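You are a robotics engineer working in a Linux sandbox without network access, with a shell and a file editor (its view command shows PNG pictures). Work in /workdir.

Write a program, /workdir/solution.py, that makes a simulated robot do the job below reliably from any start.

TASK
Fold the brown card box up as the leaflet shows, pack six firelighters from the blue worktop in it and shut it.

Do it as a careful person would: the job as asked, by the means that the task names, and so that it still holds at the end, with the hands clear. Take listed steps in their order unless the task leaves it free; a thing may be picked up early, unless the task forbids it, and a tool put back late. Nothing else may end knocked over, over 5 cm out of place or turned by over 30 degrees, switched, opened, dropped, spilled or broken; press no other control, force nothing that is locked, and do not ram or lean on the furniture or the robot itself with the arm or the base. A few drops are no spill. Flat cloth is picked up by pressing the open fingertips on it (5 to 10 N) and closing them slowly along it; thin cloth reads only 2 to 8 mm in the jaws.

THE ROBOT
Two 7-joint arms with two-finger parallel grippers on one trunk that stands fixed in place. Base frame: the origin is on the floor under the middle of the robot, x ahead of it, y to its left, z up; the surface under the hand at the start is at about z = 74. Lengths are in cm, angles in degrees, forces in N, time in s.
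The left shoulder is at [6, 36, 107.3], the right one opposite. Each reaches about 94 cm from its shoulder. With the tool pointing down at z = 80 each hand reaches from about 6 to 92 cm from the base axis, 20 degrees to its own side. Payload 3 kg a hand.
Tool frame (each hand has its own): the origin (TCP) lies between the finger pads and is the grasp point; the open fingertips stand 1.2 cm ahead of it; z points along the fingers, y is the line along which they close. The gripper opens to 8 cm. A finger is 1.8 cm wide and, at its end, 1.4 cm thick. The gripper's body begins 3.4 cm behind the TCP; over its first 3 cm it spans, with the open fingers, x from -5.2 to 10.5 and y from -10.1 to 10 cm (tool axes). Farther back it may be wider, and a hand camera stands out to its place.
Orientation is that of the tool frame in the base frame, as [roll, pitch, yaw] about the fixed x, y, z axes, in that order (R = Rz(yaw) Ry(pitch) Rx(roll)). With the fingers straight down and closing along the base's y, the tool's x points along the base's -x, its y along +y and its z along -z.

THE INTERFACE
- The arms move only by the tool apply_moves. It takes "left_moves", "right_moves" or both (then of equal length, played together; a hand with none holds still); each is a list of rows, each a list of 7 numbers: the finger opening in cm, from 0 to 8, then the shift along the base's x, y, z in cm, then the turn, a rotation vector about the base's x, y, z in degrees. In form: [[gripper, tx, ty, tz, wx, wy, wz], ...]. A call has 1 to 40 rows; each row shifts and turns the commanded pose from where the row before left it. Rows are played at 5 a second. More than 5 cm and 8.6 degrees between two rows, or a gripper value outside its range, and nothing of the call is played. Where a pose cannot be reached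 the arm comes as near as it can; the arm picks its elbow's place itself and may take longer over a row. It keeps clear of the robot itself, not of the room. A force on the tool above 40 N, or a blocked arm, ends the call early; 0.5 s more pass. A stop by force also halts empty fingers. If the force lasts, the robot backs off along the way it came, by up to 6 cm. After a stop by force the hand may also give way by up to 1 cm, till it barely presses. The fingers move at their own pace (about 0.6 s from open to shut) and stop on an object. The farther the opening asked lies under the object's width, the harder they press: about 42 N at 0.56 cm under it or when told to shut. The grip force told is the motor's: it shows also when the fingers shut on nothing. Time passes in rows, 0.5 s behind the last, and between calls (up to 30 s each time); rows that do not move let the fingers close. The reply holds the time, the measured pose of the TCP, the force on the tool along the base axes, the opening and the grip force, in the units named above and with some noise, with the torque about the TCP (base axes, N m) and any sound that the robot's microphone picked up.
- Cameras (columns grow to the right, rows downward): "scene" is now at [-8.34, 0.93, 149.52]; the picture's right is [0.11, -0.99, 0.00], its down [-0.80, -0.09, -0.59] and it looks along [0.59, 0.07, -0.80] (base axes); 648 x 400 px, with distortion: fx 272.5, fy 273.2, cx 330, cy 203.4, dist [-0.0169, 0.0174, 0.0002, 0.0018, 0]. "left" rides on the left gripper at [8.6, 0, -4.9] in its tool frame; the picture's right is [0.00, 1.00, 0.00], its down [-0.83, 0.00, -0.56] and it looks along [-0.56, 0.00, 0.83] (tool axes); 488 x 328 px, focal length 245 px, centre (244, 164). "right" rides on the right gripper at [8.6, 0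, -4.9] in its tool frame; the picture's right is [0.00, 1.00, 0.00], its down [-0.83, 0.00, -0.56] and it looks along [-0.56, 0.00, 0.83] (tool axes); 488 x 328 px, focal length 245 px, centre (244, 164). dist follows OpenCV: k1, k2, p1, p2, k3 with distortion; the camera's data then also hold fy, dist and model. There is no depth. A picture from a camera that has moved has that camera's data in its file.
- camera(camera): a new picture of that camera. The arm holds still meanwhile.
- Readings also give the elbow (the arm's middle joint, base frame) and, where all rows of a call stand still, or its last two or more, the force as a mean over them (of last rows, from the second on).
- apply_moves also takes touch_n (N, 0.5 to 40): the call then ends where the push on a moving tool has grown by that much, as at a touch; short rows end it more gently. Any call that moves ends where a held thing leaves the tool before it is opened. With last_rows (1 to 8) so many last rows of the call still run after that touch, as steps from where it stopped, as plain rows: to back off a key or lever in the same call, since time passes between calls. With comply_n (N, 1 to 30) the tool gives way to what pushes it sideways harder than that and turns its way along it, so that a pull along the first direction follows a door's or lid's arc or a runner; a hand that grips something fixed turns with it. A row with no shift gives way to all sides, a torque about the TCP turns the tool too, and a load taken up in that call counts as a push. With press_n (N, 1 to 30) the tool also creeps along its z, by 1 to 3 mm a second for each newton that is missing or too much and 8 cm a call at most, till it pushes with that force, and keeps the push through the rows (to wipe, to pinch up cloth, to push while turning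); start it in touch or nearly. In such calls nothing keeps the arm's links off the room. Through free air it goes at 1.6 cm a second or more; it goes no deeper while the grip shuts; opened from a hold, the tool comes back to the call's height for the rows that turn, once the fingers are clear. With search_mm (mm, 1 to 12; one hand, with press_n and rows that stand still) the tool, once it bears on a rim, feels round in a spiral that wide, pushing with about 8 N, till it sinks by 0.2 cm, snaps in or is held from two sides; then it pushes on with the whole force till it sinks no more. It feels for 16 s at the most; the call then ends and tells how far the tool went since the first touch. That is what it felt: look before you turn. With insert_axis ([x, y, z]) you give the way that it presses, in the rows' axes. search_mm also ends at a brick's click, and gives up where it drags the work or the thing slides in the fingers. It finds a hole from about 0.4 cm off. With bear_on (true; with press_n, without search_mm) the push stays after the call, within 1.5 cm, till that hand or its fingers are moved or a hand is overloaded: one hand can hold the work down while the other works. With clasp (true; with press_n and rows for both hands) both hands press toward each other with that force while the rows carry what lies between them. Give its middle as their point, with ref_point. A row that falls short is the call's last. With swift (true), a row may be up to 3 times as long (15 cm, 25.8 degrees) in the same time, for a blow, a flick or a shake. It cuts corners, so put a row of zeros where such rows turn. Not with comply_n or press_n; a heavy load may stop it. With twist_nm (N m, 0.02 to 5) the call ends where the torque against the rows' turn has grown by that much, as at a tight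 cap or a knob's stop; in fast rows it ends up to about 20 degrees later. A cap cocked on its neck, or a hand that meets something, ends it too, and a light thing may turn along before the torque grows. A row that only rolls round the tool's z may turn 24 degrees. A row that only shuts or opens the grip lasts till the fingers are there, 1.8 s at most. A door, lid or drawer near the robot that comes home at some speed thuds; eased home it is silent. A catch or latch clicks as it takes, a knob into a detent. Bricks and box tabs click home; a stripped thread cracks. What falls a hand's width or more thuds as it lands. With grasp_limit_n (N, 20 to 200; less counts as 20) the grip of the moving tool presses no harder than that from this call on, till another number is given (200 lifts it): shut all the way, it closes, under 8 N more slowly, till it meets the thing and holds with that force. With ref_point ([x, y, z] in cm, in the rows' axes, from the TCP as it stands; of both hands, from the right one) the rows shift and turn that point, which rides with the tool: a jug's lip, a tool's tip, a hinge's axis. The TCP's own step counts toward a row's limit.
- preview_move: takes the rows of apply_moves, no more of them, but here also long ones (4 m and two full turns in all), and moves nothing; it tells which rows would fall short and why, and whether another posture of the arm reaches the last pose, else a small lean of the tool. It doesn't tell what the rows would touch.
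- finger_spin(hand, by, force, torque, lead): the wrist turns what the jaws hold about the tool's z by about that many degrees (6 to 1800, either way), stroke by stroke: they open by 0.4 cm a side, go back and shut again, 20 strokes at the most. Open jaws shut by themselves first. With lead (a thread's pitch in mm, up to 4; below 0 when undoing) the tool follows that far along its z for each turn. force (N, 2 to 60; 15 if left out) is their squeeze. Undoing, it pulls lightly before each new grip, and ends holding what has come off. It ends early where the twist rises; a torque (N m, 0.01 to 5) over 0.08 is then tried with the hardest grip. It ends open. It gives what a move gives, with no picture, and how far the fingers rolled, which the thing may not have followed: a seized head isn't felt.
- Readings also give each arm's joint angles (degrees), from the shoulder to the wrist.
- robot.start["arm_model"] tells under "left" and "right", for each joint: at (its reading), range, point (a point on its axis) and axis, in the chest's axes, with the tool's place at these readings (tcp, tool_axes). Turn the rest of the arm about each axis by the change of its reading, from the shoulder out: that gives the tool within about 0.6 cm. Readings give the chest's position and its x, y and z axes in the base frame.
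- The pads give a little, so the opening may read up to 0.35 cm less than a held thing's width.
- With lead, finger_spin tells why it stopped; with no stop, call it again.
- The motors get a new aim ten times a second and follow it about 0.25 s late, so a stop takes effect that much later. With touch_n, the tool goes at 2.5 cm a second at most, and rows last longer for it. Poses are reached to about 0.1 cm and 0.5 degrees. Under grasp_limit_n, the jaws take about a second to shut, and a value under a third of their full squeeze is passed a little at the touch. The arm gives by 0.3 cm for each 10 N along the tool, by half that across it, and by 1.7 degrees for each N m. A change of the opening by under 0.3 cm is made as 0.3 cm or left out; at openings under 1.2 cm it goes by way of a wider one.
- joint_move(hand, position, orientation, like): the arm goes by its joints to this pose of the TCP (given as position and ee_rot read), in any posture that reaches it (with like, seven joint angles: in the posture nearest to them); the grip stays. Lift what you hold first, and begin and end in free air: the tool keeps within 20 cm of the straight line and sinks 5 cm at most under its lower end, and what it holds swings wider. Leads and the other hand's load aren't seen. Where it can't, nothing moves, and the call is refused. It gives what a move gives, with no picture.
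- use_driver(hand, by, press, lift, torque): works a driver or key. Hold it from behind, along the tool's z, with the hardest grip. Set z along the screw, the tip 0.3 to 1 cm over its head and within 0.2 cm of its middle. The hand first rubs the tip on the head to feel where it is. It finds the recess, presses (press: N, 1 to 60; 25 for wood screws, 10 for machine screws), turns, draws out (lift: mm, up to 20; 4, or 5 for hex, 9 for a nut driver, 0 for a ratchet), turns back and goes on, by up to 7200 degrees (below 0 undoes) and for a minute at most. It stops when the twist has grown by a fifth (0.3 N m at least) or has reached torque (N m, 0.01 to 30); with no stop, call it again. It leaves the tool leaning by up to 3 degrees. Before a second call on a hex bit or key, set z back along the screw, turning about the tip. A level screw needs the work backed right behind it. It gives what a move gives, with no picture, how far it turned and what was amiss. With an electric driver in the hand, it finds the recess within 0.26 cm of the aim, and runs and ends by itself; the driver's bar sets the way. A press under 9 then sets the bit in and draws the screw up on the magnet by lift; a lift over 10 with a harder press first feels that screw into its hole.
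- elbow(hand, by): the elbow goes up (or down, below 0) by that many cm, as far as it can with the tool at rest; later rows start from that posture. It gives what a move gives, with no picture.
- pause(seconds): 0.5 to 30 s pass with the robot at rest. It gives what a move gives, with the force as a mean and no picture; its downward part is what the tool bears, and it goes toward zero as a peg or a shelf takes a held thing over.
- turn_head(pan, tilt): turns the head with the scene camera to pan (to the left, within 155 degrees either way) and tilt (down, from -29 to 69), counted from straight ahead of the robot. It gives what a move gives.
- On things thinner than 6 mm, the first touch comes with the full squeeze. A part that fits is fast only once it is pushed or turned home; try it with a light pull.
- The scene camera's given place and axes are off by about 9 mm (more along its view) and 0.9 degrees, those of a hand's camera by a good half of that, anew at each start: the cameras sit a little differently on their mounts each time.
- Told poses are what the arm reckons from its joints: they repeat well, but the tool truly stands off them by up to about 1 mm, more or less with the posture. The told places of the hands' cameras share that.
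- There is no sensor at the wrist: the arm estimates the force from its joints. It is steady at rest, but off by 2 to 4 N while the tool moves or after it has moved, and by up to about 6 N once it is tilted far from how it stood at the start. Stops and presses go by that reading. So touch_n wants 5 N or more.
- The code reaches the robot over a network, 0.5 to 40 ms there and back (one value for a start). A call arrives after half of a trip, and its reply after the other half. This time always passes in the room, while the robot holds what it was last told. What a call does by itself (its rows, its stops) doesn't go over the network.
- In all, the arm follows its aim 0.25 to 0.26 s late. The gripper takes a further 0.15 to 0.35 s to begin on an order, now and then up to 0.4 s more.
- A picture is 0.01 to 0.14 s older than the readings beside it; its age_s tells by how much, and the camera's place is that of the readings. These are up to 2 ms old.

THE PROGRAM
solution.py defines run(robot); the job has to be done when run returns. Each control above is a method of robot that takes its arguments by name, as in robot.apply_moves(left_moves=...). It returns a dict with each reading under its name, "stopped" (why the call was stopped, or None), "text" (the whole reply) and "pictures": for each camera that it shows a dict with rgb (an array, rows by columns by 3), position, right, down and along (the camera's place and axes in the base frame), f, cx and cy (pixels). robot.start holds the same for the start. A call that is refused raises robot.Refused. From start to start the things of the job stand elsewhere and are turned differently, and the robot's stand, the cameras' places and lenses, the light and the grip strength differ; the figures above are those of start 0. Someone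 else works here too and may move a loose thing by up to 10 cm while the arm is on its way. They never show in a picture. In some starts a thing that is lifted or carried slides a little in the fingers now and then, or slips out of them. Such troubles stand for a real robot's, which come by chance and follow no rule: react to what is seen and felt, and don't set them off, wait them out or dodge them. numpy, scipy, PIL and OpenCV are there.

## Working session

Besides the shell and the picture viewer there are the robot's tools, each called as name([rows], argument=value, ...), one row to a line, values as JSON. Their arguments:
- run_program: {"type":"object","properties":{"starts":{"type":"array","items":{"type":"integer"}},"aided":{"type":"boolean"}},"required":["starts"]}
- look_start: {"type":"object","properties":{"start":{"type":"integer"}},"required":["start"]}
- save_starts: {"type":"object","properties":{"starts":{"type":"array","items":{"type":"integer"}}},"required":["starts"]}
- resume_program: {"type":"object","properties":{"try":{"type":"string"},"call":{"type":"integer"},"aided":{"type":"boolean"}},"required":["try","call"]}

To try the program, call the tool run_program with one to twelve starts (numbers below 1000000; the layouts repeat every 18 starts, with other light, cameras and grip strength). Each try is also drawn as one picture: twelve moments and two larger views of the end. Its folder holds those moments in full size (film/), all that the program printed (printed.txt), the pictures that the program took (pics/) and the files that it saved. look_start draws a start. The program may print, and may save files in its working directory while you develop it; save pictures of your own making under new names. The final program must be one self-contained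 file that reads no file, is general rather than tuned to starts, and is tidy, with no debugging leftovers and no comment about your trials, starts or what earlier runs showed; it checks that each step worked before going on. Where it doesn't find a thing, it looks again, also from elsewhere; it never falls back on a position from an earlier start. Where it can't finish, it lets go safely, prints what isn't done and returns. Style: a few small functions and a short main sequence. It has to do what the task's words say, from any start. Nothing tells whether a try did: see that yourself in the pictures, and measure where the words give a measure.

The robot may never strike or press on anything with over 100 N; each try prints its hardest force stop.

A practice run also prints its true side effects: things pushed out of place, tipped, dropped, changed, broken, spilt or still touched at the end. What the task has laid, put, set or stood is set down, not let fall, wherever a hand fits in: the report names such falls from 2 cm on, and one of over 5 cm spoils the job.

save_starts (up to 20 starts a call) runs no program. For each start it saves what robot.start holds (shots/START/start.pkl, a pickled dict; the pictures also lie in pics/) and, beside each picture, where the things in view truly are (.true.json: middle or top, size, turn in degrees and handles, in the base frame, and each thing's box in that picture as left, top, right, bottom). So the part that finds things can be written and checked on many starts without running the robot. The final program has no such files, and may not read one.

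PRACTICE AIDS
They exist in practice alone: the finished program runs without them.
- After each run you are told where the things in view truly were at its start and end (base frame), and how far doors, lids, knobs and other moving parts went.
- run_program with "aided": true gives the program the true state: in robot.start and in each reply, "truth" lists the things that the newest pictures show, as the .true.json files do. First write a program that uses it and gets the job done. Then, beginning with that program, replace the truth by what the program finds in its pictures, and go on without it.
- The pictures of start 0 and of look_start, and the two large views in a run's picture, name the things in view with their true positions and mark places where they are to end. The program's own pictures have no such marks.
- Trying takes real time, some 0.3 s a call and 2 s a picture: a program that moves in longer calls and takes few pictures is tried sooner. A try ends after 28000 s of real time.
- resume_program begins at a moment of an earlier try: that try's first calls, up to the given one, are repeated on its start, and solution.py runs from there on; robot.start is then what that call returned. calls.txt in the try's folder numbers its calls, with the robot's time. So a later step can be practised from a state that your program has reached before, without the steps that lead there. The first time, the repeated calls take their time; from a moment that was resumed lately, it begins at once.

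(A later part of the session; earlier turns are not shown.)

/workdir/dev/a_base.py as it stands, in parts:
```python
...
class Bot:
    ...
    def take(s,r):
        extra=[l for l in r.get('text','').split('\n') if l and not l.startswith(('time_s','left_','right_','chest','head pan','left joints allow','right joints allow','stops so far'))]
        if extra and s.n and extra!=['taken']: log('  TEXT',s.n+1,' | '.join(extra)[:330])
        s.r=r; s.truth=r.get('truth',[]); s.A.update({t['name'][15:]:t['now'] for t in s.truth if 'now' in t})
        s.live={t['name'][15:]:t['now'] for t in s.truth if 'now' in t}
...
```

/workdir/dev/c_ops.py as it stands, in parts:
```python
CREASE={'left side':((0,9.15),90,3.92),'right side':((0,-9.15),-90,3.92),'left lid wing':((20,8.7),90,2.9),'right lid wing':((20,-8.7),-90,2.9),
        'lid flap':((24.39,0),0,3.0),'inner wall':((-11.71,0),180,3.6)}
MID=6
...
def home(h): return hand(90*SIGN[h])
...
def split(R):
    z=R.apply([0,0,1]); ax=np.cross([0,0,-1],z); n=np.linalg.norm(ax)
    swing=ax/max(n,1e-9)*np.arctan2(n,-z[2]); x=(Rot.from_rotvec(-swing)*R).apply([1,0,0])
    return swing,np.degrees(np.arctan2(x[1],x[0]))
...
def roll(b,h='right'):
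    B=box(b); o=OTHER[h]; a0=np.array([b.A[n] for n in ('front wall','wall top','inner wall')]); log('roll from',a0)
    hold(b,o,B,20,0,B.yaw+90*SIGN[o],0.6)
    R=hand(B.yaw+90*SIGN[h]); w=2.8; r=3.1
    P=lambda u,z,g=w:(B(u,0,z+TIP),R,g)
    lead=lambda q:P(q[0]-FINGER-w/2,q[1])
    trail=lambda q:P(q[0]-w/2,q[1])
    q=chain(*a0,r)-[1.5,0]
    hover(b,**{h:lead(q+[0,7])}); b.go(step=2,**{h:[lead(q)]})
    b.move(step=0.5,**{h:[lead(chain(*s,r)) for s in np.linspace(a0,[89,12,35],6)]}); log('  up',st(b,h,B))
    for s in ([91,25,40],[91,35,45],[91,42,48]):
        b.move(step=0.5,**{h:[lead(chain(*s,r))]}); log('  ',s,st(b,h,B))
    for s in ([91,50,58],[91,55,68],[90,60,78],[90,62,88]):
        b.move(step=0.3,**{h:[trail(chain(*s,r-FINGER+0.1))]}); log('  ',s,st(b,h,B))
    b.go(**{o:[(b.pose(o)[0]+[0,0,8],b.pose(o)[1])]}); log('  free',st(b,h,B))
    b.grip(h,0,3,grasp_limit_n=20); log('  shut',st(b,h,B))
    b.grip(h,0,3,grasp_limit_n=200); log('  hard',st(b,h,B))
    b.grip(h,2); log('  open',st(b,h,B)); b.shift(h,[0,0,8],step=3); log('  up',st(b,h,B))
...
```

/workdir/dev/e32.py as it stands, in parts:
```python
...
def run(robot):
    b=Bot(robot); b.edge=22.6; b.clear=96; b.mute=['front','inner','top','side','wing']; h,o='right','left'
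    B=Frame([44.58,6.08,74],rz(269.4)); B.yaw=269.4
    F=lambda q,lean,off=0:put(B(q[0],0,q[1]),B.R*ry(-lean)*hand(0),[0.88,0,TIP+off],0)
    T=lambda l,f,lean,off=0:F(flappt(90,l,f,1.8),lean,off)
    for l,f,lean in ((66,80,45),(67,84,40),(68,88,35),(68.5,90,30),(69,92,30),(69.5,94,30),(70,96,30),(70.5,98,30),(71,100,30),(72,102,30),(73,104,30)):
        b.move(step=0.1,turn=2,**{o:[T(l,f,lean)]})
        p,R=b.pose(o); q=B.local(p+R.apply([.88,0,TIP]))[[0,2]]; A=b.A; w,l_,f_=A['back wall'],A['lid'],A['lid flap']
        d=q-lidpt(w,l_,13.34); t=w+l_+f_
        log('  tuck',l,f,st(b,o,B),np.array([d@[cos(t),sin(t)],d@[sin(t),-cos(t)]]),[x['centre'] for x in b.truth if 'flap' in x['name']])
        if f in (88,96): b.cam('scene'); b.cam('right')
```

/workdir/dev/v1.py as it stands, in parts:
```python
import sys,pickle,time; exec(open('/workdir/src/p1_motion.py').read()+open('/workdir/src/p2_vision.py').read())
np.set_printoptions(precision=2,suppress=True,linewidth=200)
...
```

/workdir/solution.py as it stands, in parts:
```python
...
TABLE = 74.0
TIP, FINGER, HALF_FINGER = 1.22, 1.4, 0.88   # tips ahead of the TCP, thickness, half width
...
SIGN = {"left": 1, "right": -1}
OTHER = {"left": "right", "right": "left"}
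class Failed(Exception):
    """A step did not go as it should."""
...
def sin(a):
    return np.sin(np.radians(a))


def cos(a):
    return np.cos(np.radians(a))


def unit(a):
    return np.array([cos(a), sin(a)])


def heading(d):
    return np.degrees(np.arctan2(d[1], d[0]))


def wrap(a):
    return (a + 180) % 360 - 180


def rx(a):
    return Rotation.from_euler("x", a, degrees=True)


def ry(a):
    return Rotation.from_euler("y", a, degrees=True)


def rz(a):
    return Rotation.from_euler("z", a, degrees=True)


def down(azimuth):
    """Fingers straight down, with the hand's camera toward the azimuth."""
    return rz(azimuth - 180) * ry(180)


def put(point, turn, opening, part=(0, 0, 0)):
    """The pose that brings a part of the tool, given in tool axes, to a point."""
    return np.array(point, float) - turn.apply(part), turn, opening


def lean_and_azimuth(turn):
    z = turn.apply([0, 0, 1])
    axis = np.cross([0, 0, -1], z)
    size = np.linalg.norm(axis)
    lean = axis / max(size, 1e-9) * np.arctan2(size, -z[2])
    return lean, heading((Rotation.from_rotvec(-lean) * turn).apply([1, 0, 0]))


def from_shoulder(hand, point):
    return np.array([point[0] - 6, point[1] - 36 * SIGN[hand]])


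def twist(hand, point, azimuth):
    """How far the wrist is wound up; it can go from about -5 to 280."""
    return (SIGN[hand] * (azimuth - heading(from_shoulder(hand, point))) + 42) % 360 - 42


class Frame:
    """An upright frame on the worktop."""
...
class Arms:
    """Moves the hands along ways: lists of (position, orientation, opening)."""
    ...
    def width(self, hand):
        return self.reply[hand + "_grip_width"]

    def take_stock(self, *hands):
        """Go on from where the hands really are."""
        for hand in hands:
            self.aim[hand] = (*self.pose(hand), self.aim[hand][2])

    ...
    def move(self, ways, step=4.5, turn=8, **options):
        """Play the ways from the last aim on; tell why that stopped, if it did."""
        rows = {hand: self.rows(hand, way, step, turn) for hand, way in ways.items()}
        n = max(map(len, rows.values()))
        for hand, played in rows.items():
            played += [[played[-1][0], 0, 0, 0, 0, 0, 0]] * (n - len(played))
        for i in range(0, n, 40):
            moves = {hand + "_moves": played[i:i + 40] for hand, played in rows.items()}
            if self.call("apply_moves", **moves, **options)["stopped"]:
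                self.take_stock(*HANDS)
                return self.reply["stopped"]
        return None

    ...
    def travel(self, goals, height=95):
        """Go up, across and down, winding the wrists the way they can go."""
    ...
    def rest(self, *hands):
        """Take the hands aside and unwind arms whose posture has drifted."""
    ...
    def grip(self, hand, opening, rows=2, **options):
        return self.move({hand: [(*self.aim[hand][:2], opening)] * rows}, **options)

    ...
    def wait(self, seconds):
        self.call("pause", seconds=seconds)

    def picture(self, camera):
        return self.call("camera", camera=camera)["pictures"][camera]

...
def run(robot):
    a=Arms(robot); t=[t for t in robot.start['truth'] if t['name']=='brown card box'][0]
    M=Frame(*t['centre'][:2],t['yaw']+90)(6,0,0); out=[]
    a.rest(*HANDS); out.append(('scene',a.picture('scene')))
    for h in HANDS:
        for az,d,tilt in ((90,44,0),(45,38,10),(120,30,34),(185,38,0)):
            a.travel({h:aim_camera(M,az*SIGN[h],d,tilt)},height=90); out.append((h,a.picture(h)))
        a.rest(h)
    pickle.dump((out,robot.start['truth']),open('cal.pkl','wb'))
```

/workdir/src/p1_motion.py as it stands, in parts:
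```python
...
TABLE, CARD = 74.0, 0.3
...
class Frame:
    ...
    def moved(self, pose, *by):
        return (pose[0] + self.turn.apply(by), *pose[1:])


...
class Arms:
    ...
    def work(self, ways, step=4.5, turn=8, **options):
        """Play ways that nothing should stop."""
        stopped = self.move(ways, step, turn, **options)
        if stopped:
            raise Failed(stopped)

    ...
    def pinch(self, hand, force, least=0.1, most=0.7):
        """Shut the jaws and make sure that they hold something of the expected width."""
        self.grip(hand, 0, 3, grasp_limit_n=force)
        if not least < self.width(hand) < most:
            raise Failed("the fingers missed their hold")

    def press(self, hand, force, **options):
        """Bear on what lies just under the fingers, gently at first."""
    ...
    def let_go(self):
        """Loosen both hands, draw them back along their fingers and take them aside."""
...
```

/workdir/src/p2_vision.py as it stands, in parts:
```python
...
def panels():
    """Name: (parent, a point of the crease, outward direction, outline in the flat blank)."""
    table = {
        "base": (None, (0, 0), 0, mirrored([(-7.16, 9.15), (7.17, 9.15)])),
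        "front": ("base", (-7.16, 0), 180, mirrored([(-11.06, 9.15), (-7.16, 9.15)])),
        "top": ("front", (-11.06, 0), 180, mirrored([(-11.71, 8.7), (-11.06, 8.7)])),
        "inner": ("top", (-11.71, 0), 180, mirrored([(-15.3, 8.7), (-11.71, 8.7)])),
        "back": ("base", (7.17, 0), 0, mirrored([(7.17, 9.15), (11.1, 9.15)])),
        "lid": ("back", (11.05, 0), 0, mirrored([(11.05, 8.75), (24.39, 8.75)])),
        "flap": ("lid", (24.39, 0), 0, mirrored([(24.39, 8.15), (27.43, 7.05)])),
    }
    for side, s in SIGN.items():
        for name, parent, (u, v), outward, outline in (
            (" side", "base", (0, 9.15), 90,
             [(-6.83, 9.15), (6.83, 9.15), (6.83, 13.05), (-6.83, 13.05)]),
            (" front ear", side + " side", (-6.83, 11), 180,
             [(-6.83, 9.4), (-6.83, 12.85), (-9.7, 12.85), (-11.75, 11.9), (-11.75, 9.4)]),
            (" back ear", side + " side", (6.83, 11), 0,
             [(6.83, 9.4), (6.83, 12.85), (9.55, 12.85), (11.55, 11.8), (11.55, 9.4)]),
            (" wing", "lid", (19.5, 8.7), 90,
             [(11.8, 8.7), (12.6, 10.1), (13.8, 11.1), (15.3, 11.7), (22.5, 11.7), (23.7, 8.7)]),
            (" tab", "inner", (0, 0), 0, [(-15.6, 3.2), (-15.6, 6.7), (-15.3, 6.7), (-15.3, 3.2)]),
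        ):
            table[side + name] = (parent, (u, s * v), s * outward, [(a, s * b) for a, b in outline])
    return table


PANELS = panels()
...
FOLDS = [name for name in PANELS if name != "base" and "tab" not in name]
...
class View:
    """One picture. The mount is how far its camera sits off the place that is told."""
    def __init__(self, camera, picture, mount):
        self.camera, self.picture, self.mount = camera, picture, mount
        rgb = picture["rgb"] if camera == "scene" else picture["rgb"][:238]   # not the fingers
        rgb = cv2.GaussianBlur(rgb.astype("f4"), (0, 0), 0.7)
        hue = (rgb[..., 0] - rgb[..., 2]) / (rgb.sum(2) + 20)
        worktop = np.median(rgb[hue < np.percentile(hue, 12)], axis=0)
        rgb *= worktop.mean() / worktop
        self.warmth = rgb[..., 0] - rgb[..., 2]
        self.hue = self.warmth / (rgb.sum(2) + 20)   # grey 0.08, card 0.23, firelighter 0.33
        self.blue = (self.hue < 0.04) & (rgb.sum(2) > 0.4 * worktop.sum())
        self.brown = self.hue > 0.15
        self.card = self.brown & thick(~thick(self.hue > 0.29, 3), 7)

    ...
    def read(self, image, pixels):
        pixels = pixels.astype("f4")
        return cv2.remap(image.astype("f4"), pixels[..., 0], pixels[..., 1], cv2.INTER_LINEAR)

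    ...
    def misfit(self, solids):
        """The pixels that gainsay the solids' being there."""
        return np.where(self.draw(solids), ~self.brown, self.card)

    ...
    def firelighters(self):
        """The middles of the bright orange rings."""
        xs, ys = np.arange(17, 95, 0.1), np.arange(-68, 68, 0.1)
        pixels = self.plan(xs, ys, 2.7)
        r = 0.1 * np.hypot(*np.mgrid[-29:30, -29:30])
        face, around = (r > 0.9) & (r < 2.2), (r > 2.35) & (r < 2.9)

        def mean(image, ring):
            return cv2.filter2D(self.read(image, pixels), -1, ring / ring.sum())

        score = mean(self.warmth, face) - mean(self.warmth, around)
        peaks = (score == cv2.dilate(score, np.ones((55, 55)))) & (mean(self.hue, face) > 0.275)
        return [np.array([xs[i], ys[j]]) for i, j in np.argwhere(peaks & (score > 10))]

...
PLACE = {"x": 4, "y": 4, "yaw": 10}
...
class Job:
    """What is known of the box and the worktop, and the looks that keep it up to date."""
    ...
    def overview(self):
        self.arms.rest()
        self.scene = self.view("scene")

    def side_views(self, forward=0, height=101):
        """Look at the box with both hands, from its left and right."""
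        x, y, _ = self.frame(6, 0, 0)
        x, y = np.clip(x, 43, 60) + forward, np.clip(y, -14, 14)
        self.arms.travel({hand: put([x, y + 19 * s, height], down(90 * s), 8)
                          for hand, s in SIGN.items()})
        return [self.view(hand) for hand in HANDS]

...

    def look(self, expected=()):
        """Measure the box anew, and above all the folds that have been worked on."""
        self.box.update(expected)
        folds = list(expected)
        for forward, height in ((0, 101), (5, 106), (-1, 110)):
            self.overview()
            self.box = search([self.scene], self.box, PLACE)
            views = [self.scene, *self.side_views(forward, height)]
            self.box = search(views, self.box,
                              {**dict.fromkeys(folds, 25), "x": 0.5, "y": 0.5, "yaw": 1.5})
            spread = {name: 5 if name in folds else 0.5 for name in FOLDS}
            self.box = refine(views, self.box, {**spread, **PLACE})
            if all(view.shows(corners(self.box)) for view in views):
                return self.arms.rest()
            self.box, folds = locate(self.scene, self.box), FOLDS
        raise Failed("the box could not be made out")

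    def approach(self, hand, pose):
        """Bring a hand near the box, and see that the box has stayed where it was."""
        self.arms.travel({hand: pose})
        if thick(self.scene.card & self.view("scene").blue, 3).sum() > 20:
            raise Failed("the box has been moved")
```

View /workdir/pics/v.png

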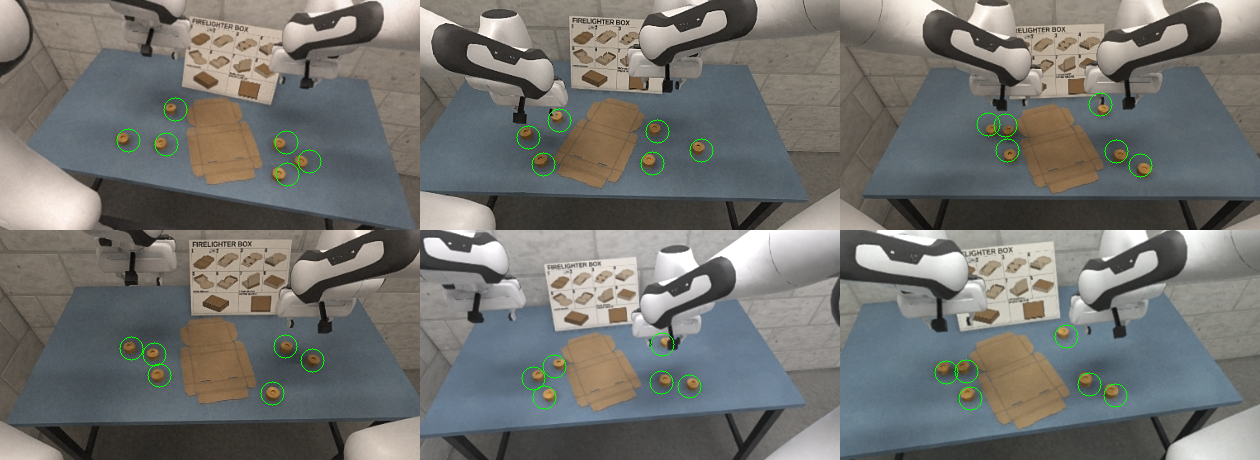

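```bash
cd /workdir; python3 - <<'E'
s=open('src/p2_vision.py').read()
s=s.replace("""        peaks = (score == cv2.dilate(score, np.ones((55, 55)))) & (mean(self.hue, face) > 0.275)
""","""        peaks = (score == cv2.dilate(score, np.ones((55, 55)))) & (mean(self.hue, r < 1.7) > 0.27)
""")
open('src/p2_vision.py','w').write(s)
E
cat > src/p3_steps.py <<'E'


def attempt(job, what, action, done, expected=(), tries=3):
    """Repeat an action, looking at the box after each go, till it is done."""
    for _ in range(tries):
        if done():
            return
        try:
            action()
            job.box.update(expected)
        except Failed as trouble:
            print(f"{what}: {trouble}")
            job.arms.let_go()
        job.look(list(expected))
    if not done():
        raise Failed(f"{what} did not succeed")


# ---------------------------------------------------------------- moving the box about

class Crease(Frame):
    """Stands under a crease of the flat blank: y points out over its flap, z up."""

    def __init__(self, frame, name, offset=(0, 0), camera=None):
        _, hinge, outward, outline = PANELS[name]
        super().__init__(*frame(*np.add(hinge, offset), 0)[:2], frame.yaw + outward - 90)
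        self.length = max(np.subtract(outline, hinge) @ unit(outward))
        self.flip = rz(0 if camera is None else camera - outward - 90)

    def pose(self, y, z, roll, opening, part=(0, 0, 0)):
        position, turn, _ = self.put((0, y, z), rx(roll) * down(180), opening, part)
        return position, turn * self.flip, opening

    def grasp(self, angle, r, opening, lift=0):
        """The jaws on both faces of the flap, when that stands at the angle."""
        return self.pose(r * cos(angle), CARD / 2 + lift + r * sin(angle), angle - 90, opening)


def route(job, goal):
    """Frames from the box's place toward the goal; a large turn is made where there is room."""
    start, turn = job.frame, wrap(goal.yaw - job.box["yaw"])
    hub = np.array([max(job.edge + 19, 45), 0, TABLE])
    stops = [(start(6, 0, 0), 0)]
    if abs(turn) > 15:
        stops += [(hub, 0), (hub, turn if abs(turn) < 130 else turn / 2)]
    if abs(turn) < 130:
        stops.append((goal(6, 0, 0), turn))
    frames = []
    for (a, turn_a), (b, turn_b) in zip(stops, stops[1:]):
        for t in np.linspace(0, 1, 2 + int(np.linalg.norm(b - a) / 2 + abs(turn_b - turn_a) / 5)):
            yaw = start.yaw + turn_a + t * (turn_b - turn_a)
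            frames.append(Frame(*(a + t * (b - a))[:2] - 6 * unit(yaw), yaw))
    return frames


def strain(hand, way):
    """How badly a way suits a hand."""
    twists = np.array([twist(hand, pose[0], lean_and_azimuth(pose[1])[1]) for pose in way])
    reaches = np.array([np.linalg.norm(from_shoulder(hand, pose[0])) for pose in way])
    return abs(twists - 135).max() + 8 * max(abs(reaches - 52).max() - 12, 0)


def drag(job, frames):
    """Take the flat blank along under the open fingertips."""
    arms = job.arms
    hand, way = min(((hand, [frame.put((0, 0, CARD), down(azimuth), 7, (0, 0, TIP))
                             for frame in frames])
                     for hand in HANDS for azimuth in range(0, 360, 45)), key=lambda k: strain(*k))
    job.approach(hand, frames[0].moved(way[0], 0, 0, 9))
    arms.go({hand: [frames[0].moved(way[0], 0, 0, 0.4)]}, 3)
    arms.press(hand, 8)
    arms.aim[hand] = way[0]
    arms.work({hand: way}, 1, 3, press_n=8)
    arms.take_stock(hand)
    arms.move({hand: [frames[-1].moved(arms.aim[hand], 0, 0, z) for z in (1, 9)]}, 2)


def steer(job, frames, sides):
    """Take the box along by one of its raised sides."""
    def way(side, camera, r=3, opening=0, lift=0.15):
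        return [Crease(frame, side, camera=camera).grasp(job.box[side], r, opening, lift)
                for frame in frames]

    arms = job.arms
    hand, *hold = min(((hand, side, camera) for hand in HANDS for side in sides
                       for camera in (0, 180)), key=lambda k: strain(k[0], way(*k[1:])))
    job.approach(hand, way(*hold, 10, 4)[0])
    arms.go({hand: way(*hold, 3, 4, 0)[:1]}, 2)
    arms.pinch(hand, 30)
    arms.work({hand: way(*hold) + way(*hold, lift=0)[-1:]}, 2.5, 6)
    arms.grip(hand, 3)
    arms.go({hand: way(*hold, 10, 3)[-1:]})


def place(job, goal, within=1):
    """Bring the box to the goal frame."""
    def there():
        x, y, _ = abs(job.frame(6, 0, 0) - goal(6, 0, 0))
        return x < within and y < 2 and abs(wrap(goal.yaw - job.box["yaw"])) < 2.5

    def carry():
        frames = route(job, goal)
        sides = [name for name in ("left side", "right side") if job.box[name] > 50]
        steer(job, frames, sides) if sides else drag(job, frames)
        job.box.update(zip(PLACE, (*frames[-1].origin[:2], frames[-1].yaw)))

    attempt(job, "moving the box", carry, there, tries=7)


def to_edge(job, name):
    """Let the flap stand out over the worktop's front edge."""
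    _, hinge, outward, _ = PANELS[name]
    x = job.edge - 2.8 + Crease(job.frame, name).length
    place(job, Frame(*(x, 0) - rz(180 - outward).apply([*hinge, 0])[:2], 180 - outward), 0.4)


def to_middle(job, yaw):
    """Stand the box where both hands can work on it."""
    place(job, Frame(*(max(job.edge + 14, 45), 0) - 6 * unit(yaw) * (0, 1), yaw))


def hold_down(job, hand, u, v, azimuth, force=20):
    pose = job.frame.put((u, v, CARD + 0.4), down(azimuth), 0, (0, 0, TIP))
    job.approach(hand, job.frame.moved(pose, 0, 0, 9))
    job.arms.go({hand: [pose]}, 3)
    job.arms.press(hand, force, bear_on=True)


# ---------------------------------------------------------------- folding

def scoop(job, hand, crease):
    """Hook an overhanging flap from below and take it by its faces; tell how far out."""
    arms, lean, lap, opening = job.arms, 19, 1.5, 5.4
    pin = crease.length - lap / sin(lean) - 0.5

    def tip(z):
        return crease.pose(pin + z * sin(lean) / cos(lean), 0.2 + z, -lean, opening,
                           (0, -opening / 2, TIP))

    job.approach(hand, tip(10))
    arms.go({hand: [tip(2.3)]}, 2)
    arms.work({hand: [tip(0)]}, 0.5)
    arms.grip(hand, 0, 6, grasp_limit_n=20)
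    r = crease.length - lap + TIP
    crease.origin[:2] += (arms.aim[hand][0] - crease.grasp(90 - lean, r, 0)[0])[:2]
    for _ in range(3):
        if not arms.move({hand: [crease.grasp(90 - lean, r, 0, 0.4)]}, 0.15):
            break
    arms.pinch(hand, 200)
    return r


def curl(job, name):
    """Bend a flap up at the worktop's edge. It springs back to about 68 degrees."""
    to_edge(job, name)
    arms, crease = job.arms, Crease(job.frame, name)
    r = scoop(job, "right", crease)
    arms.work({"right": [crease.grasp(a, r, 0, 0.4) for a in np.linspace(78, 120, 7)]}, turn=3)
    arms.wait(6)
    arms.work({"right": [crease.grasp(a, r, 0, lift)
                         for a, lift in ((105, 0.3), (90, 0.2), (76, 0.1))]}, turn=4)
    arms.grip("right", 3)
    arms.go({"right": [crease.grasp(76, 10, 3)]})


def raise_flap(job, name):
    attempt(job, f"raising the {name}", lambda: curl(job, name),
            lambda: job.box[name] > 55, {name: 68})


def overbend(job, hand, crease, start, end, r):
    """Push a raised flap far over with the shut fingers, so that it stays upright."""
    def tip(angle):
        return crease.pose(r * cos(angle) + CARD / 2 * sin(angle),
                           CARD / 2 * (1 - cos(angle)) + r * sin(angle), 0, 0, (0, -FINGER, TIP))

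    arms = job.arms
    beside = crease.pose(crease.length * max(cos(start), 0) + 1.2,
                         min(r, crease.length * sin(start) - 0.6), 0, 0, (0, -FINGER, TIP))
    arms.travel({hand: crease.moved(beside, 0, 0, 7)})
    arms.go({hand: [beside]}, 2)
    unloaded = arms.force(hand)
    arms.work({hand: [tip(a) for a in np.linspace(max(start, 75), 140, 8)]}, 0.5)
    for angle in np.linspace(147, end, int((end - 143) / 4)):
        arms.work({hand: [tip(angle)]})
        if np.linalg.norm(arms.force(hand) - unloaded) > 17:
            break
    arms.wait(7)
    arms.work({hand: [tip(a) for a in np.linspace(135, 85, 6)]}, 0.7)
    arms.go({hand: [crease.moved(tip(85), 0, 0.5, 6)]}, 2)


def fold_sides(job):
    def square_up(name):
        hold_down(job, "right", 18, 0, 0)
        overbend(job, "left", Crease(job.frame, name, (2, 0), 180), job.box[name], 175, 3.2)

    for name in ("left side", "right side"):
        raise_flap(job, name)
    for name in ("left side", "right side"):
        to_middle(job, -90)
        attempt(job, f"squaring the {name}", lambda: square_up(name),
                lambda: job.box[name] > 82, {name: 88})


def swing_ear(job, side, end):
    """Take an ear by its faces and swing it far in, while the other hand holds the blank."""
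    arms, frame, name = job.arms, job.frame, f"{side} {end} ear"
    s, e, hand = SIGN[side], 1 if end == "back" else -1, "right" if end == "back" else "left"

    def grasp(angle, opening, z=3.15):
        along = np.array([e * cos(angle), -s * sin(angle), 0])
        return frame.put((e * 6.83, s * 9.2, z) + 3.3 * along, down(heading(along)), opening)

    hold_down(job, OTHER[hand], *((-14, -5 * s, 180) if end == "back" else (20, 0, 0)), force=15)
    start = max(job.box[name], 0)
    arms.travel({hand: grasp(start, 4, 10)})
    arms.go({hand: [grasp(start, 4)]}, 2)
    arms.pinch(hand, 25)
    arms.work({hand: [grasp(a, 0) for a in np.linspace(start, 142, 12)]}, turn=6)
    arms.wait(6)
    arms.work({hand: [grasp(a, 0) for a in np.linspace(142, 85, 6)]}, turn=6)
    arms.grip(hand, 2.5)
    arms.go({hand: [grasp(85, 2.5, 10)]})


def fold_ears(job):
    for end in ("front", "back"):
        for side in HANDS:
            name = f"{side} {end} ear"
            to_middle(job, -90)
            attempt(job, f"folding the {name}", lambda: swing_ear(job, side, end),
                    lambda: job.box[name] > 65, {name: 82})


def lift_front(job):
    """Take the end of the front wall's strip and lift it, while the left hand holds a side."""
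    to_edge(job, "inner")
    arms, crease = job.arms, Crease(job.frame, "inner", (0, -7.4))
    r = scoop(job, "right", crease)
    side = Crease(job.frame, "left side", (2.5, 0), 0)
    arms.travel({"left": side.grasp(89, 10, 4.5)})
    arms.go({"left": [side.grasp(89, 3, 4.5)]}, 2)
    arms.pinch("left", 200)
    arms.work({"left": [side.grasp(89, 2.8, 0)]})

    def lifted(wall, r=r, opening=0):
        pose = crease.grasp(71 + 0.57 * wall, r, opening, 0.4 * (1 - wall / 180))
        return crease.moved(pose, 0, -4.5 * (1 - cos(wall)), 4.5 * sin(wall))

    arms.work({"right": [lifted(wall) for wall in np.linspace(7, 55, 8)]}, 0.4, 3)
    arms.wait(6)
    arms.work({"right": [lifted(wall) for wall in (45, 38, 32)]}, 0.5, 3)
    arms.grip("right", 3)
    arms.go({"right": [lifted(32, 9, 3)]})
    arms.grip("left", 4.5)
    arms.go({"left": [side.grasp(89, 10, 4.5)]})


def break_top(job):
    """Clamp the strip across its last crease and bend the stiff crease next to it."""
    arms, frame, wall = job.arms, job.frame, job.box["front"]

    def clamp(wall, angle, opening=0, r=0.15):
        crease = job.spot("front", -11.06, 0, CARD / 2, front=wall)
        return frame.put(crease, ry(angle - 90) * down(-90), opening, (0, 0, TIP + r))

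    job.approach("right", clamp(wall, 66, 3.2, 7))
    arms.go({"right": [clamp(wall, 66, 3.2)]}, 1.5)
    arms.pinch("right", 200)
    arms.work({"right": [clamp(wall, 80), clamp(wall, 92), clamp(wall + 2, 105),
                         clamp(wall + 4, 118)]}, 0.4, 4)
    arms.wait(6)
    arms.work({"right": [clamp(wall + 2, 90)]}, 0.4, 4)
    arms.grip("right", 3)
    arms.go({"right": [clamp(wall + 2, 90, 3, 6)]})


def roll_front(job):
    """Push the front wall up, roll the inner wall over the ears and squeeze the two together."""
    arms, frame, gap = job.arms, job.frame, 2.8

    def finger(angles, r, behind):
        point = job.spot("inner", -11.71 - r, 0, 0, **dict(zip(("front", "top", "inner"), angles)))
        return frame.put(point, down(-90), gap, (0, -gap / 2 - behind, TIP))

    def astride(width, z, opening):
        return frame.put((-7.31, 0, z), down(-90), opening, (0, width / 2, TIP))

    hold_down(job, "left", 17, 3, 90)
    start = [job.box[name] for name in ("front", "top", "inner")]
    arms.travel({"right": frame.moved(finger(start, 2.6, FINGER), -1.5, 0, 7)})
    arms.go({"right": [frame.moved(finger(start, 2.6, FINGER), -1.5, 0, 0)]}, 2)
    arms.work({"right": [finger(angles, 2.6, FINGER)
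                         for angles in np.linspace(start, (89, 62, 25), 6)]}, 0.5)
    for angles in ((90, 72, 35), (90, 80, 45), (90, 85, 55)):
        arms.work({"right": [finger(angles, 1.6, 0)]}, 0.5)
    arms.go({"left": [frame.moved(arms.aim["left"], 0, 0, 8)]})
    arms.work({"right": [astride(gap, 1.2, gap)]}, 0.3)
    arms.wait(6)
    for step in ((2.2, 1.3, 2.2), (1.7, 1.7, 1.7), (1.3, 2, 1.3), (1.3, 1.4, 1.3),
                 (0.95, 1.6, 0), (0.95, 1.2, 0), (0.95, 0.8, 0)):
        for _ in range(4):
            if not arms.move({"right": [astride(*step)]}, 0.1, grasp_limit_n=20):
                break
    arms.pinch("right", 200, 0.6, 1.3)
    arms.grip("right", 4)
    arms.go({"right": [astride(0.95, 9, 4)]}, 3)


def lock_front(job):
    """Press on the top of the front wall till its tabs click into their slots."""
    arms = job.arms
    pose = job.frame.put((-5.9, 0, 4.7), down(-90), 0, (0, 0, TIP))
    job.approach("right", job.frame.moved(pose, 0, 0, 6))
    arms.go({"right": [pose]}, 2)
    for force in (10, 20, 28):
        arms.press("right", force, bear_on=True)
    arms.wait(7)
    arms.move({"right": [job.frame.moved(pose, 0, 0, z) for z in (0.5, 6)]}, 1)


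def fold_front(job):
    def strip():
        return job.box["top"] + job.box["inner"]

    attempt(job, "lifting the front wall", lambda: lift_front(job),
            lambda: job.box["front"] > 15, {"front": 26, "inner": 28})
    attempt(job, "breaking the wall's top", lambda: break_top(job),
            lambda: strip() > 45, {"front": 24, "top": 28, "inner": 29})
    attempt(job, "rolling the inner wall", lambda: roll_front(job),
            lambda: job.box["front"] > 80 and strip() > 150, {"front": 89, "top": 80, "inner": 100})
    attempt(job, "locking the tabs", lambda: lock_front(job),
            lambda: job.arms.clicks >= 2 and job.box["front"] > 80, {"top": 89, "inner": 90})
    job.box.update({"left front ear": 90, "right front ear": 90})


def fold_wings(job):
    def square_up(name):
        hold_down(job, "left", -1, 0, 180)
        overbend(job, "right", Crease(job.frame, name, (0.5, 0), 0), job.box[name], 163, 2.3)

    for name in ("left wing", "flap", "right wing"):
        raise_flap(job, name)
    for name in ("left wing", "right wing"):
        to_middle(job, -90)
        attempt(job, f"squaring the {name}", lambda: square_up(name),
                lambda: job.box[name] > 88, {name: 94})


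def behind_lid(job, back, lid, camera, off=0):
    """The shut fingers, leaning by 50 degrees, against the outside of the lid."""
    beyond = 1.54 * (back + lid < 40)   # a low lid lies with its end on the fingers' side
    point = job.spot("lid", 22.85 + beyond, 0, -off, back=back, lid=lid)
    side = HALF_FINGER * -cos(camera) * (1 if back + lid < 130 else -1)
    return job.frame.put(point, ry(50) * down(camera), 0, (side, 0, TIP - beyond))


def push_back(job):
    """Lift the lid by a wing, then push it upright from behind, which bends the back wall."""
    arms, frame = job.arms, job.frame

    def wing(back, opening=0, d=2.2):
        point = job.spot("lid", 21.05, 8.7, CARD / 2 + d, back=back, lid=0)
        return frame.put(point, ry(-0.55 * back) * down(0), opening)

    hold_down(job, "left", -4.6, 0, 180, 15)
    if job.box["back"] < 12:
        arms.travel({"right": wing(0, 4, 9)})
        arms.go({"right": [wing(0, 4)]}, 2)
        arms.pinch("right", 20)
        arms.work({"right": [wing(back) for back in range(5, 41, 5)]}, 1, 4)
        arms.wait(4)
        arms.work({"right": [wing(back) for back in (35, 30, 25, 22)]}, 1, 4)
        arms.grip("right", 3)
        arms.go({"right": [wing(22, 3, 8)]})
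    low = behind_lid(job, 12, 0, 180)
    arms.travel({"right": frame.moved(low, 6, 0, 10)})
    arms.go({"right": [frame.moved(low, 4, 0, 0)]}, 2)
    arms.work({"right": [behind_lid(job, back, 0, 180) for back in np.linspace(12, 92, 14)]}, 1)
    arms.wait(7)
    arms.work({"right": [behind_lid(job, back, 0, 180) for back in range(80, 39, -10)]}, 1.5)
    arms.go({"right": [frame.moved(arms.aim["right"], 6, 0, 3)]}, 3)


def raise_back(job):
    to_middle(job, -90)
    attempt(job, "raising the back wall", lambda: push_back(job),
            lambda: job.box["back"] > 30, {"back": 42, "lid": 6})
E
cat > src/p4_main.py <<'E'


# ---------------------------------------------------------------- the firelighters

SLOTS = [(u, v) for u in (2.75, -2.3) for v in (5.1, 0, -5.1)]


def find_firelighters(job):
    """All six, from the head's camera and, if need be, from the hands' too."""
    for forward in (0, 10, -1):
        job.overview()
        found = job.scene.firelighters()
        for view in job.side_views(forward, 110) if len(found) < 6 else ():
            found += [seen for seen in view.firelighters() if room(seen, found) > 3]
        if len(found) == 6:
            job.arms.rest()
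            return found
    raise Failed("not all six firelighters are in sight")


def room(point, others):
    """The distance to the nearest of the others."""
    return min((np.linalg.norm(np.subtract(point[:2], other[:2])) for other in others), default=99)


def fetch(job, hand, place, others, azimuth):
    """Take a firelighter, after a close look, with the fingers clear of the others."""
    def clearance(azimuth):
        return min(room(place + side * unit(azimuth + 90), others) for side in (-4.2, 4.2))

    arms = job.arms
    azimuth = max(azimuth + np.array([0, 15, -15, 30, -30, 45, -45, 60, -60, 75, -75, 90]),
                  key=lambda a: min(clearance(a), 4.5))
    arms.travel({hand: put([*place, TABLE + 12], down(azimuth), 7)})
    near = [seen for seen in job.view(hand).firelighters() if room(seen, [place]) < 2]
    if not near:
        raise Failed("a firelighter is no longer where it was")
    arms.go({hand: [put([*near[0], TABLE + 6], down(azimuth), 7)]})
    arms.work({hand: [put([*near[0], TABLE + 2.3], down(azimuth), 7)]}, 1, touch_n=10)
    arms.pinch(hand, 20, 4, 4.9)


def deliver(job, hand, stops, azimuth, lift, floor=0):
    """Carry the firelighter low along the stops and set it down at the last."""
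    arms = job.arms
    start, turn = arms.pose(hand)
    way = [put([*stop[:2], TABLE + 2.3 + lift], down(azimuth), 0) for stop in stops]
    arms.work({hand: [(start + (0, 0, lift), turn, 0), *way]}, 2.5)
    arms.move({hand: [put([*stops[-1][:2], TABLE + 2.3 + floor], down(azimuth), 0)]}, 0.5, touch_n=7)
    arms.take_stock(hand)
    arms.grip(hand, 5.1)
    arms.go({hand: [put([*stops[-1][:2], TABLE + 8], down(azimuth), 5.1)]}, 2)


def shift_all(job, what, misplaced, move):
    """Move firelighters one by one till none is misplaced."""
    for _ in range(14):
        found = find_firelighters(job)
        wrong = [place for place in found if misplaced(place)]
        if not wrong:
            return
        place = min(wrong, key=lambda place: abs(place[1]))
        try:
            move("left" if place[1] > 0 else "right", place,
                 [other for other in found if other is not place])
        except Failed as trouble:
            print(f"{what}: {trouble}")
            job.arms.let_go()
    raise Failed(f"{what} did not succeed")


def clear_space(job):
    def park(hand, place, others):
        spots = [(max(job.edge + 10, 36) + 8 * i, y * SIGN[hand]) for y in (44, 52) for i in range(4)]
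        spot = max(spots, key=lambda spot: min(room(spot, others), 7.5))
        fetch(job, hand, place, others, 180)
        deliver(job, hand, [spot], 180, 3.2)

    shift_all(job, "clearing the worktop", lambda place: abs(place[1]) < 41, park)
    job.look()


def pack(job):
    def slots():
        return [job.frame(u, v, 0) for u, v in SLOTS]

    def put_in(hand, place, others):
        job.look()
        s, free = SIGN[hand], [slot for slot in slots() if room(slot, others) > 3]
        slot = max(free, key=lambda slot: s * slot[1])
        fetch(job, hand, place, others, 135 * s)
        stops = [slot + (0, 14 * s, 0), slot] if room(place, [slot]) > 14 else [slot]
        deliver(job, hand, stops, job.box["yaw"] + 135 * s, 4.8, CARD)

    to_middle(job, 0)
    shift_all(job, "packing", lambda place: room(place, slots()) > 1.2, put_in)


# ---------------------------------------------------------------- shutting

def close_lid(job):
    """Push the lid over against a stop at the front wall, tuck the flap in and press it home."""
    arms, frame = job.arms, job.frame

    def front(point, lean=52, off=0):
        return frame.put(point, ry(-lean) * down(0), 0, (HALF_FINGER, 0, TIP + off))

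    def on_flap(lid, flap, lean=52, r=1.8, off=0):
        return front(job.spot("flap", 24.39 + r, 0, 0, back=90, lid=lid, flap=flap), lean, off)

    def on_corner(lid, du=0, dz=0):
        """Open fingers astride the rear top corner: one behind the wall, one on the lid."""
        return frame.put((7.35 + du, 0, 3 + dz), ry(101 - lid) * down(90), 6, (0, 3, TIP))

    job.approach("left", front((-10, 0, 11)))
    arms.go({"left": [front((-10, 0, 3.3))]}, 3)
    arms.work({"left": [front((-7.35, 0, 3.3))]}, 1)
    behind = behind_lid(job, 42, 0, 0, 3)
    arms.travel({"right": frame.moved(behind, 6, 0, 10)})
    arms.go({"right": [frame.moved(behind, 4, 0, 2), behind]}, 2)
    arms.work({"right": [behind_lid(job, back, 0, 0) for back in range(40, 89, 8)]}, 1)
    arms.work({"right": [behind_lid(job, np.interp(lid, (20, 48, 67), (86, 84, 86)), lid, 0)
                         for lid in range(11, 68, 4)]}, 0.7, 4)
    arms.work({"left": [front((-10, 0, 3.3)), on_flap(63, 68, off=3)]}, 2)
    arms.work({"left": [on_flap(63, 68), on_flap(65, 76)]}, 0.5)
    arms.work({"right": [behind_lid(job, 86, 67, 0, 2)]}, 1.5)
    arms.work({"right": [frame.moved(arms.aim["right"], 12, 0, 3), on_corner(62, 6, 6),
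                         on_corner(62, 1.5, 1)]}, 2)
    arms.work({"right": [on_corner(62, 0.7), on_corner(64)]}, 0.4)
    for lid, flap, lean, r in ((67, 82, 48, 2), (70, 92, 45, 2), (73, 102, 42, 2),
                               (76, 103, 40, 2), (79, 102, 38, 1.5), (82, 101, 36, 1)):
        arms.work({"left": [on_flap(lid, flap, lean, r)], "right": [on_corner(lid)]}, 0.25, 2)
    arms.work({"left": [frame.moved(arms.aim["left"], -2, 0, 0.6)]}, 0.25)
    arms.work({"left": [frame.moved(arms.aim["left"], -8, 0, 6)]}, 3)
    arms.work({"right": [on_corner(lid) for lid in (86, 90)]}, 0.25, 2)
    arms.wait(8)
    arms.work({"right": [on_corner(90, 0.6, 1)]}, 0.3)
    arms.go({"right": [on_corner(90, 0.6, 13)]}, 2)


def shut(job):
    to_middle(job, -90)
    attempt(job, "shutting the lid", lambda: close_lid(job),
            lambda: job.box["back"] > 82 and job.box["back"] + job.box["lid"] > 175,
            {"back": 88, "lid": 92})


# ---------------------------------------------------------------- the job

STEPS = (
    ("find the blank", Job.survey),
    ("clear a space", clear_space),
    ("fold up the sides", fold_sides),
    ("fold in the ears", fold_ears),
    ("roll the front wall into its slots", fold_front),
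    ("fold the lid's wings and flap", fold_wings),
    ("raise the back wall", raise_back),
    ("pack the firelighters", pack),
    ("shut the lid", shut),
)


def run(robot):
    job = Job(robot)
    for number, (_, step) in enumerate(STEPS):
        try:
            step(job)
        except Failed as trouble:
            print(f"Stopped: {trouble}. Not done:", "; ".join(name for name, _ in STEPS[number:]))
            try:
                job.arms.let_go()
            except Failed as trouble:
                print(f"The hands could not be cleared: {trouble}")
            return
    print("The box is folded, packed and shut.")
E
python3 - <<'E'
s=open('/workdir/src/p2_vision.py').read()
s=s.replace('''    def look(self, expected=()):
        """Measure the box anew, and above all the folds that have been worked on."""
        self.box.update(expected)
        folds = list(expected)
''','''    def look(self, folds=()):
        """Measure the box anew, and above all the folds that have been worked on."""
''')
open('/workdir/src/p2_vision.py','w').write(s)
E
cat > dev/hooks.py <<'E'


# ================================================================ dev hooks (never in the final file)
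import json, sys, pickle, traceback
np.set_printoptions(precision=2, suppress=True, linewidth=200)
LOG = open("log.txt", "w")
def log(*a): print(*a, file=LOG, flush=True)
_print = print
def print(*a, **k):
    if "file" not in k: _print("PRINT", D.n, *a, file=LOG, flush=True)
    _print(*a, **k)
SHORT = {"front wall": "front", "wall top": "top", "inner wall": "inner", "back wall": "back", "lid flap": "flap",
         "left lid wing": "left wing", "right lid wing": "right wing"}
def abbr(k): return k.replace("left ", "L").replace("right ", "R").replace("front ear", "fe").replace("back ear", "be").replace("wing", "w").replace("side", "s")
class D: n = 0; A = {}; live = {}; box = None; discs = []; job = None; shown = {}
def angles(A): return " ".join("%s:%d" % (abbr(k), round(v)) for k, v in A.items())
_call = Arms.call
def call(self, control, **kw):
    D.n += 1
    r = _call(self, control, **kw)
    T = r.get("truth", [])
    D.live = {SHORT.get(t["name"][15:], t["name"][15:]): t["now"] for t in T if "now" in t}
    D.A.update(D.live)
    for t in T:
        if t["name"] == "brown card box": D.box = (*t["centre"], t["yaw"] + 90)
    D.discs = [t["centre"] for t in T if t["name"] == "firelighter"]
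    extra = [l for l in r.get("text", "").split("\n") if l and not l.startswith(("time_s", "left_", "right_", "chest", "head pan", "left joints allow", "right joints allow", "stops so far", "taken"))]
    f = sys._getframe(1); names = []
    while f and len(names) < 9:
        names.append("%s:%d" % (f.f_code.co_name, f.f_lineno)); f = f.f_back
    names = [n for n in names if n.split(":")[0] not in ("move", "work", "grip", "go", "call", "<lambda>", "attempt", "wait", "look_", "view")]
    if extra: log("  TEXT", D.n, names[:2], " | ".join(extra)[:200])
    if control in ("apply_moves", "pause") and not names[0].startswith("travel"):
        changed = {k: v for k, v in D.live.items() if abs(v - D.shown.get(k, 0)) > 1.5}; D.shown.update(changed)
        hands = [h for h in HANDS if h + "_moves" in kw] or HANDS
        log("   .", D.n, names[0], *["%s g%.2f F%s" % (h[0], self.width(h), self.force(h).round().astype(int)) for h in hands], np.array(D.box or []), angles(changed))
    return r
Arms.call = call
def compare(job, tag):
    b = job.box
    err = np.array([b["x"] - D.box[0], b["y"] - D.box[1], wrap(b["yaw"] - D.box[3])]) if D.box else None
    log(tag, D.n, "t=%d" % job.arms.reply["time_s"], np.array([b["x"], b["y"], wrap(b["yaw"])]).round(1), "err", err,
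        " ".join("%s:%d/%d" % (abbr(k), round(b[k]), round(D.A.get(k, 0))) for k in FOLDS if abs(b[k]) > 3 or abs(D.A.get(k, 0)) > 3))
    with open("states.txt", "a") as f:
        f.write(json.dumps(dict(n=D.n, step=D.step, box={k: float(v) for k, v in b.items()}, edge=float(job.edge or 0), clicks=job.arms.clicks,
                                mounts={k: v.tolist() for k, v in job.mounts.items()})) + "\n")
_look = Job.look
def look_(self, *a):
    try: _look(self, *a)
    finally: compare(self, "LOOK")
Job.look = look_
_shows = View.shows
def shows(self, solids):
    ok = _shows(self, solids)
    if not ok:
        log("  BADVIEW", D.n, self.camera); im = self.picture["rgb"][:self.hue.shape[0], :, ::-1].copy()
        im[self.misfit(solids)] = (0, 0, 255); cv2.imwrite("bad_%d_%s.png" % (D.n, self.camera), im)
    return ok
View.shows = shows
_search = search
def search(views, box, steps):
    if len(views) == 3 and SAVE: pickle.dump(([(v.camera, v.picture, v.mount) for v in views], box, steps, dict(D.A), D.box), open("look_%04d.pkl" % D.n, "wb"))
    return _search(views, box, steps)
_attempt = attempt
def attempt(job, what, action, *a, **k):
    def act():
        log("DO", what, D.n); action()
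    return _attempt(job, what, act, *a, **k)
def wrapped(i, name, step):
    def go(job):
        D.step = i
        if RESUME and i == RESUME["step"]:
            job.box, job.edge, job.arms.clicks, D.n = RESUME["box"], RESUME["edge"], RESUME["clicks"], RESUME["n"]
            job.mounts = {k: np.array(v) for k, v in RESUME["mounts"].items()}; job.overview()
        if (RESUME and i < RESUME["step"]) or i > LAST: return
        log("STEP", i, name, D.n)
        try: step(job)
        except Failed: raise
        except Exception: log(traceback.format_exc()); raise
        D.step = i + 1; compare(job, "END")
        if i == 0: log("edge", job.edge, job.mounts)
    return name, go
STEPS = [wrapped(i, *s) for i, s in enumerate(STEPS)]
E
cat > dev/build.py <<'E'
# build.py final | dev [last=N] [run=DIR call=N] [save=1] [extra=file]
import sys,json,py_compile,glob
src=''.join(open(f).read() for f in sorted(glob.glob('/workdir/src/p*.py')))
if sys.argv[1]!='final':
    o=dict(a.split('=') for a in sys.argv[2:]); R=None
    if 'run' in o:
        S=[json.loads(l) for l in open(glob.glob('/workdir/runs/%s*/states.txt'%o['run'])[0])]
        R=[s for s in S if s['n']<=int(o['call'])][-1]; print('resume at call',R['n'],'step',R['step'])
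        if 'step' in o: R['step']=int(o['step'])
    src+='\nRESUME=%r\nLAST=%s\nSAVE=%s\n'%(R,o.get('last',99),o.get('save',1))+open('/workdir/dev/hooks.py').read()
    if 'extra' in o: src+=open('/workdir/dev/'+o['extra']).read()
open('/workdir/solution.py','w').write(src); py_compile.compile('/workdir/solution.py',doraise=True)
E
python3 dev/build.py dev last=2; wc -l solution.py; python3 -m pyflakes solution.py 2>&1 | head; df -h /workdir | tail -1; du -sh runs
```

```text
1208 solution.py
python3.13: No module named pyflakes
/dev/vda        252G  1.8G   80G   3% /
361M	runs
```

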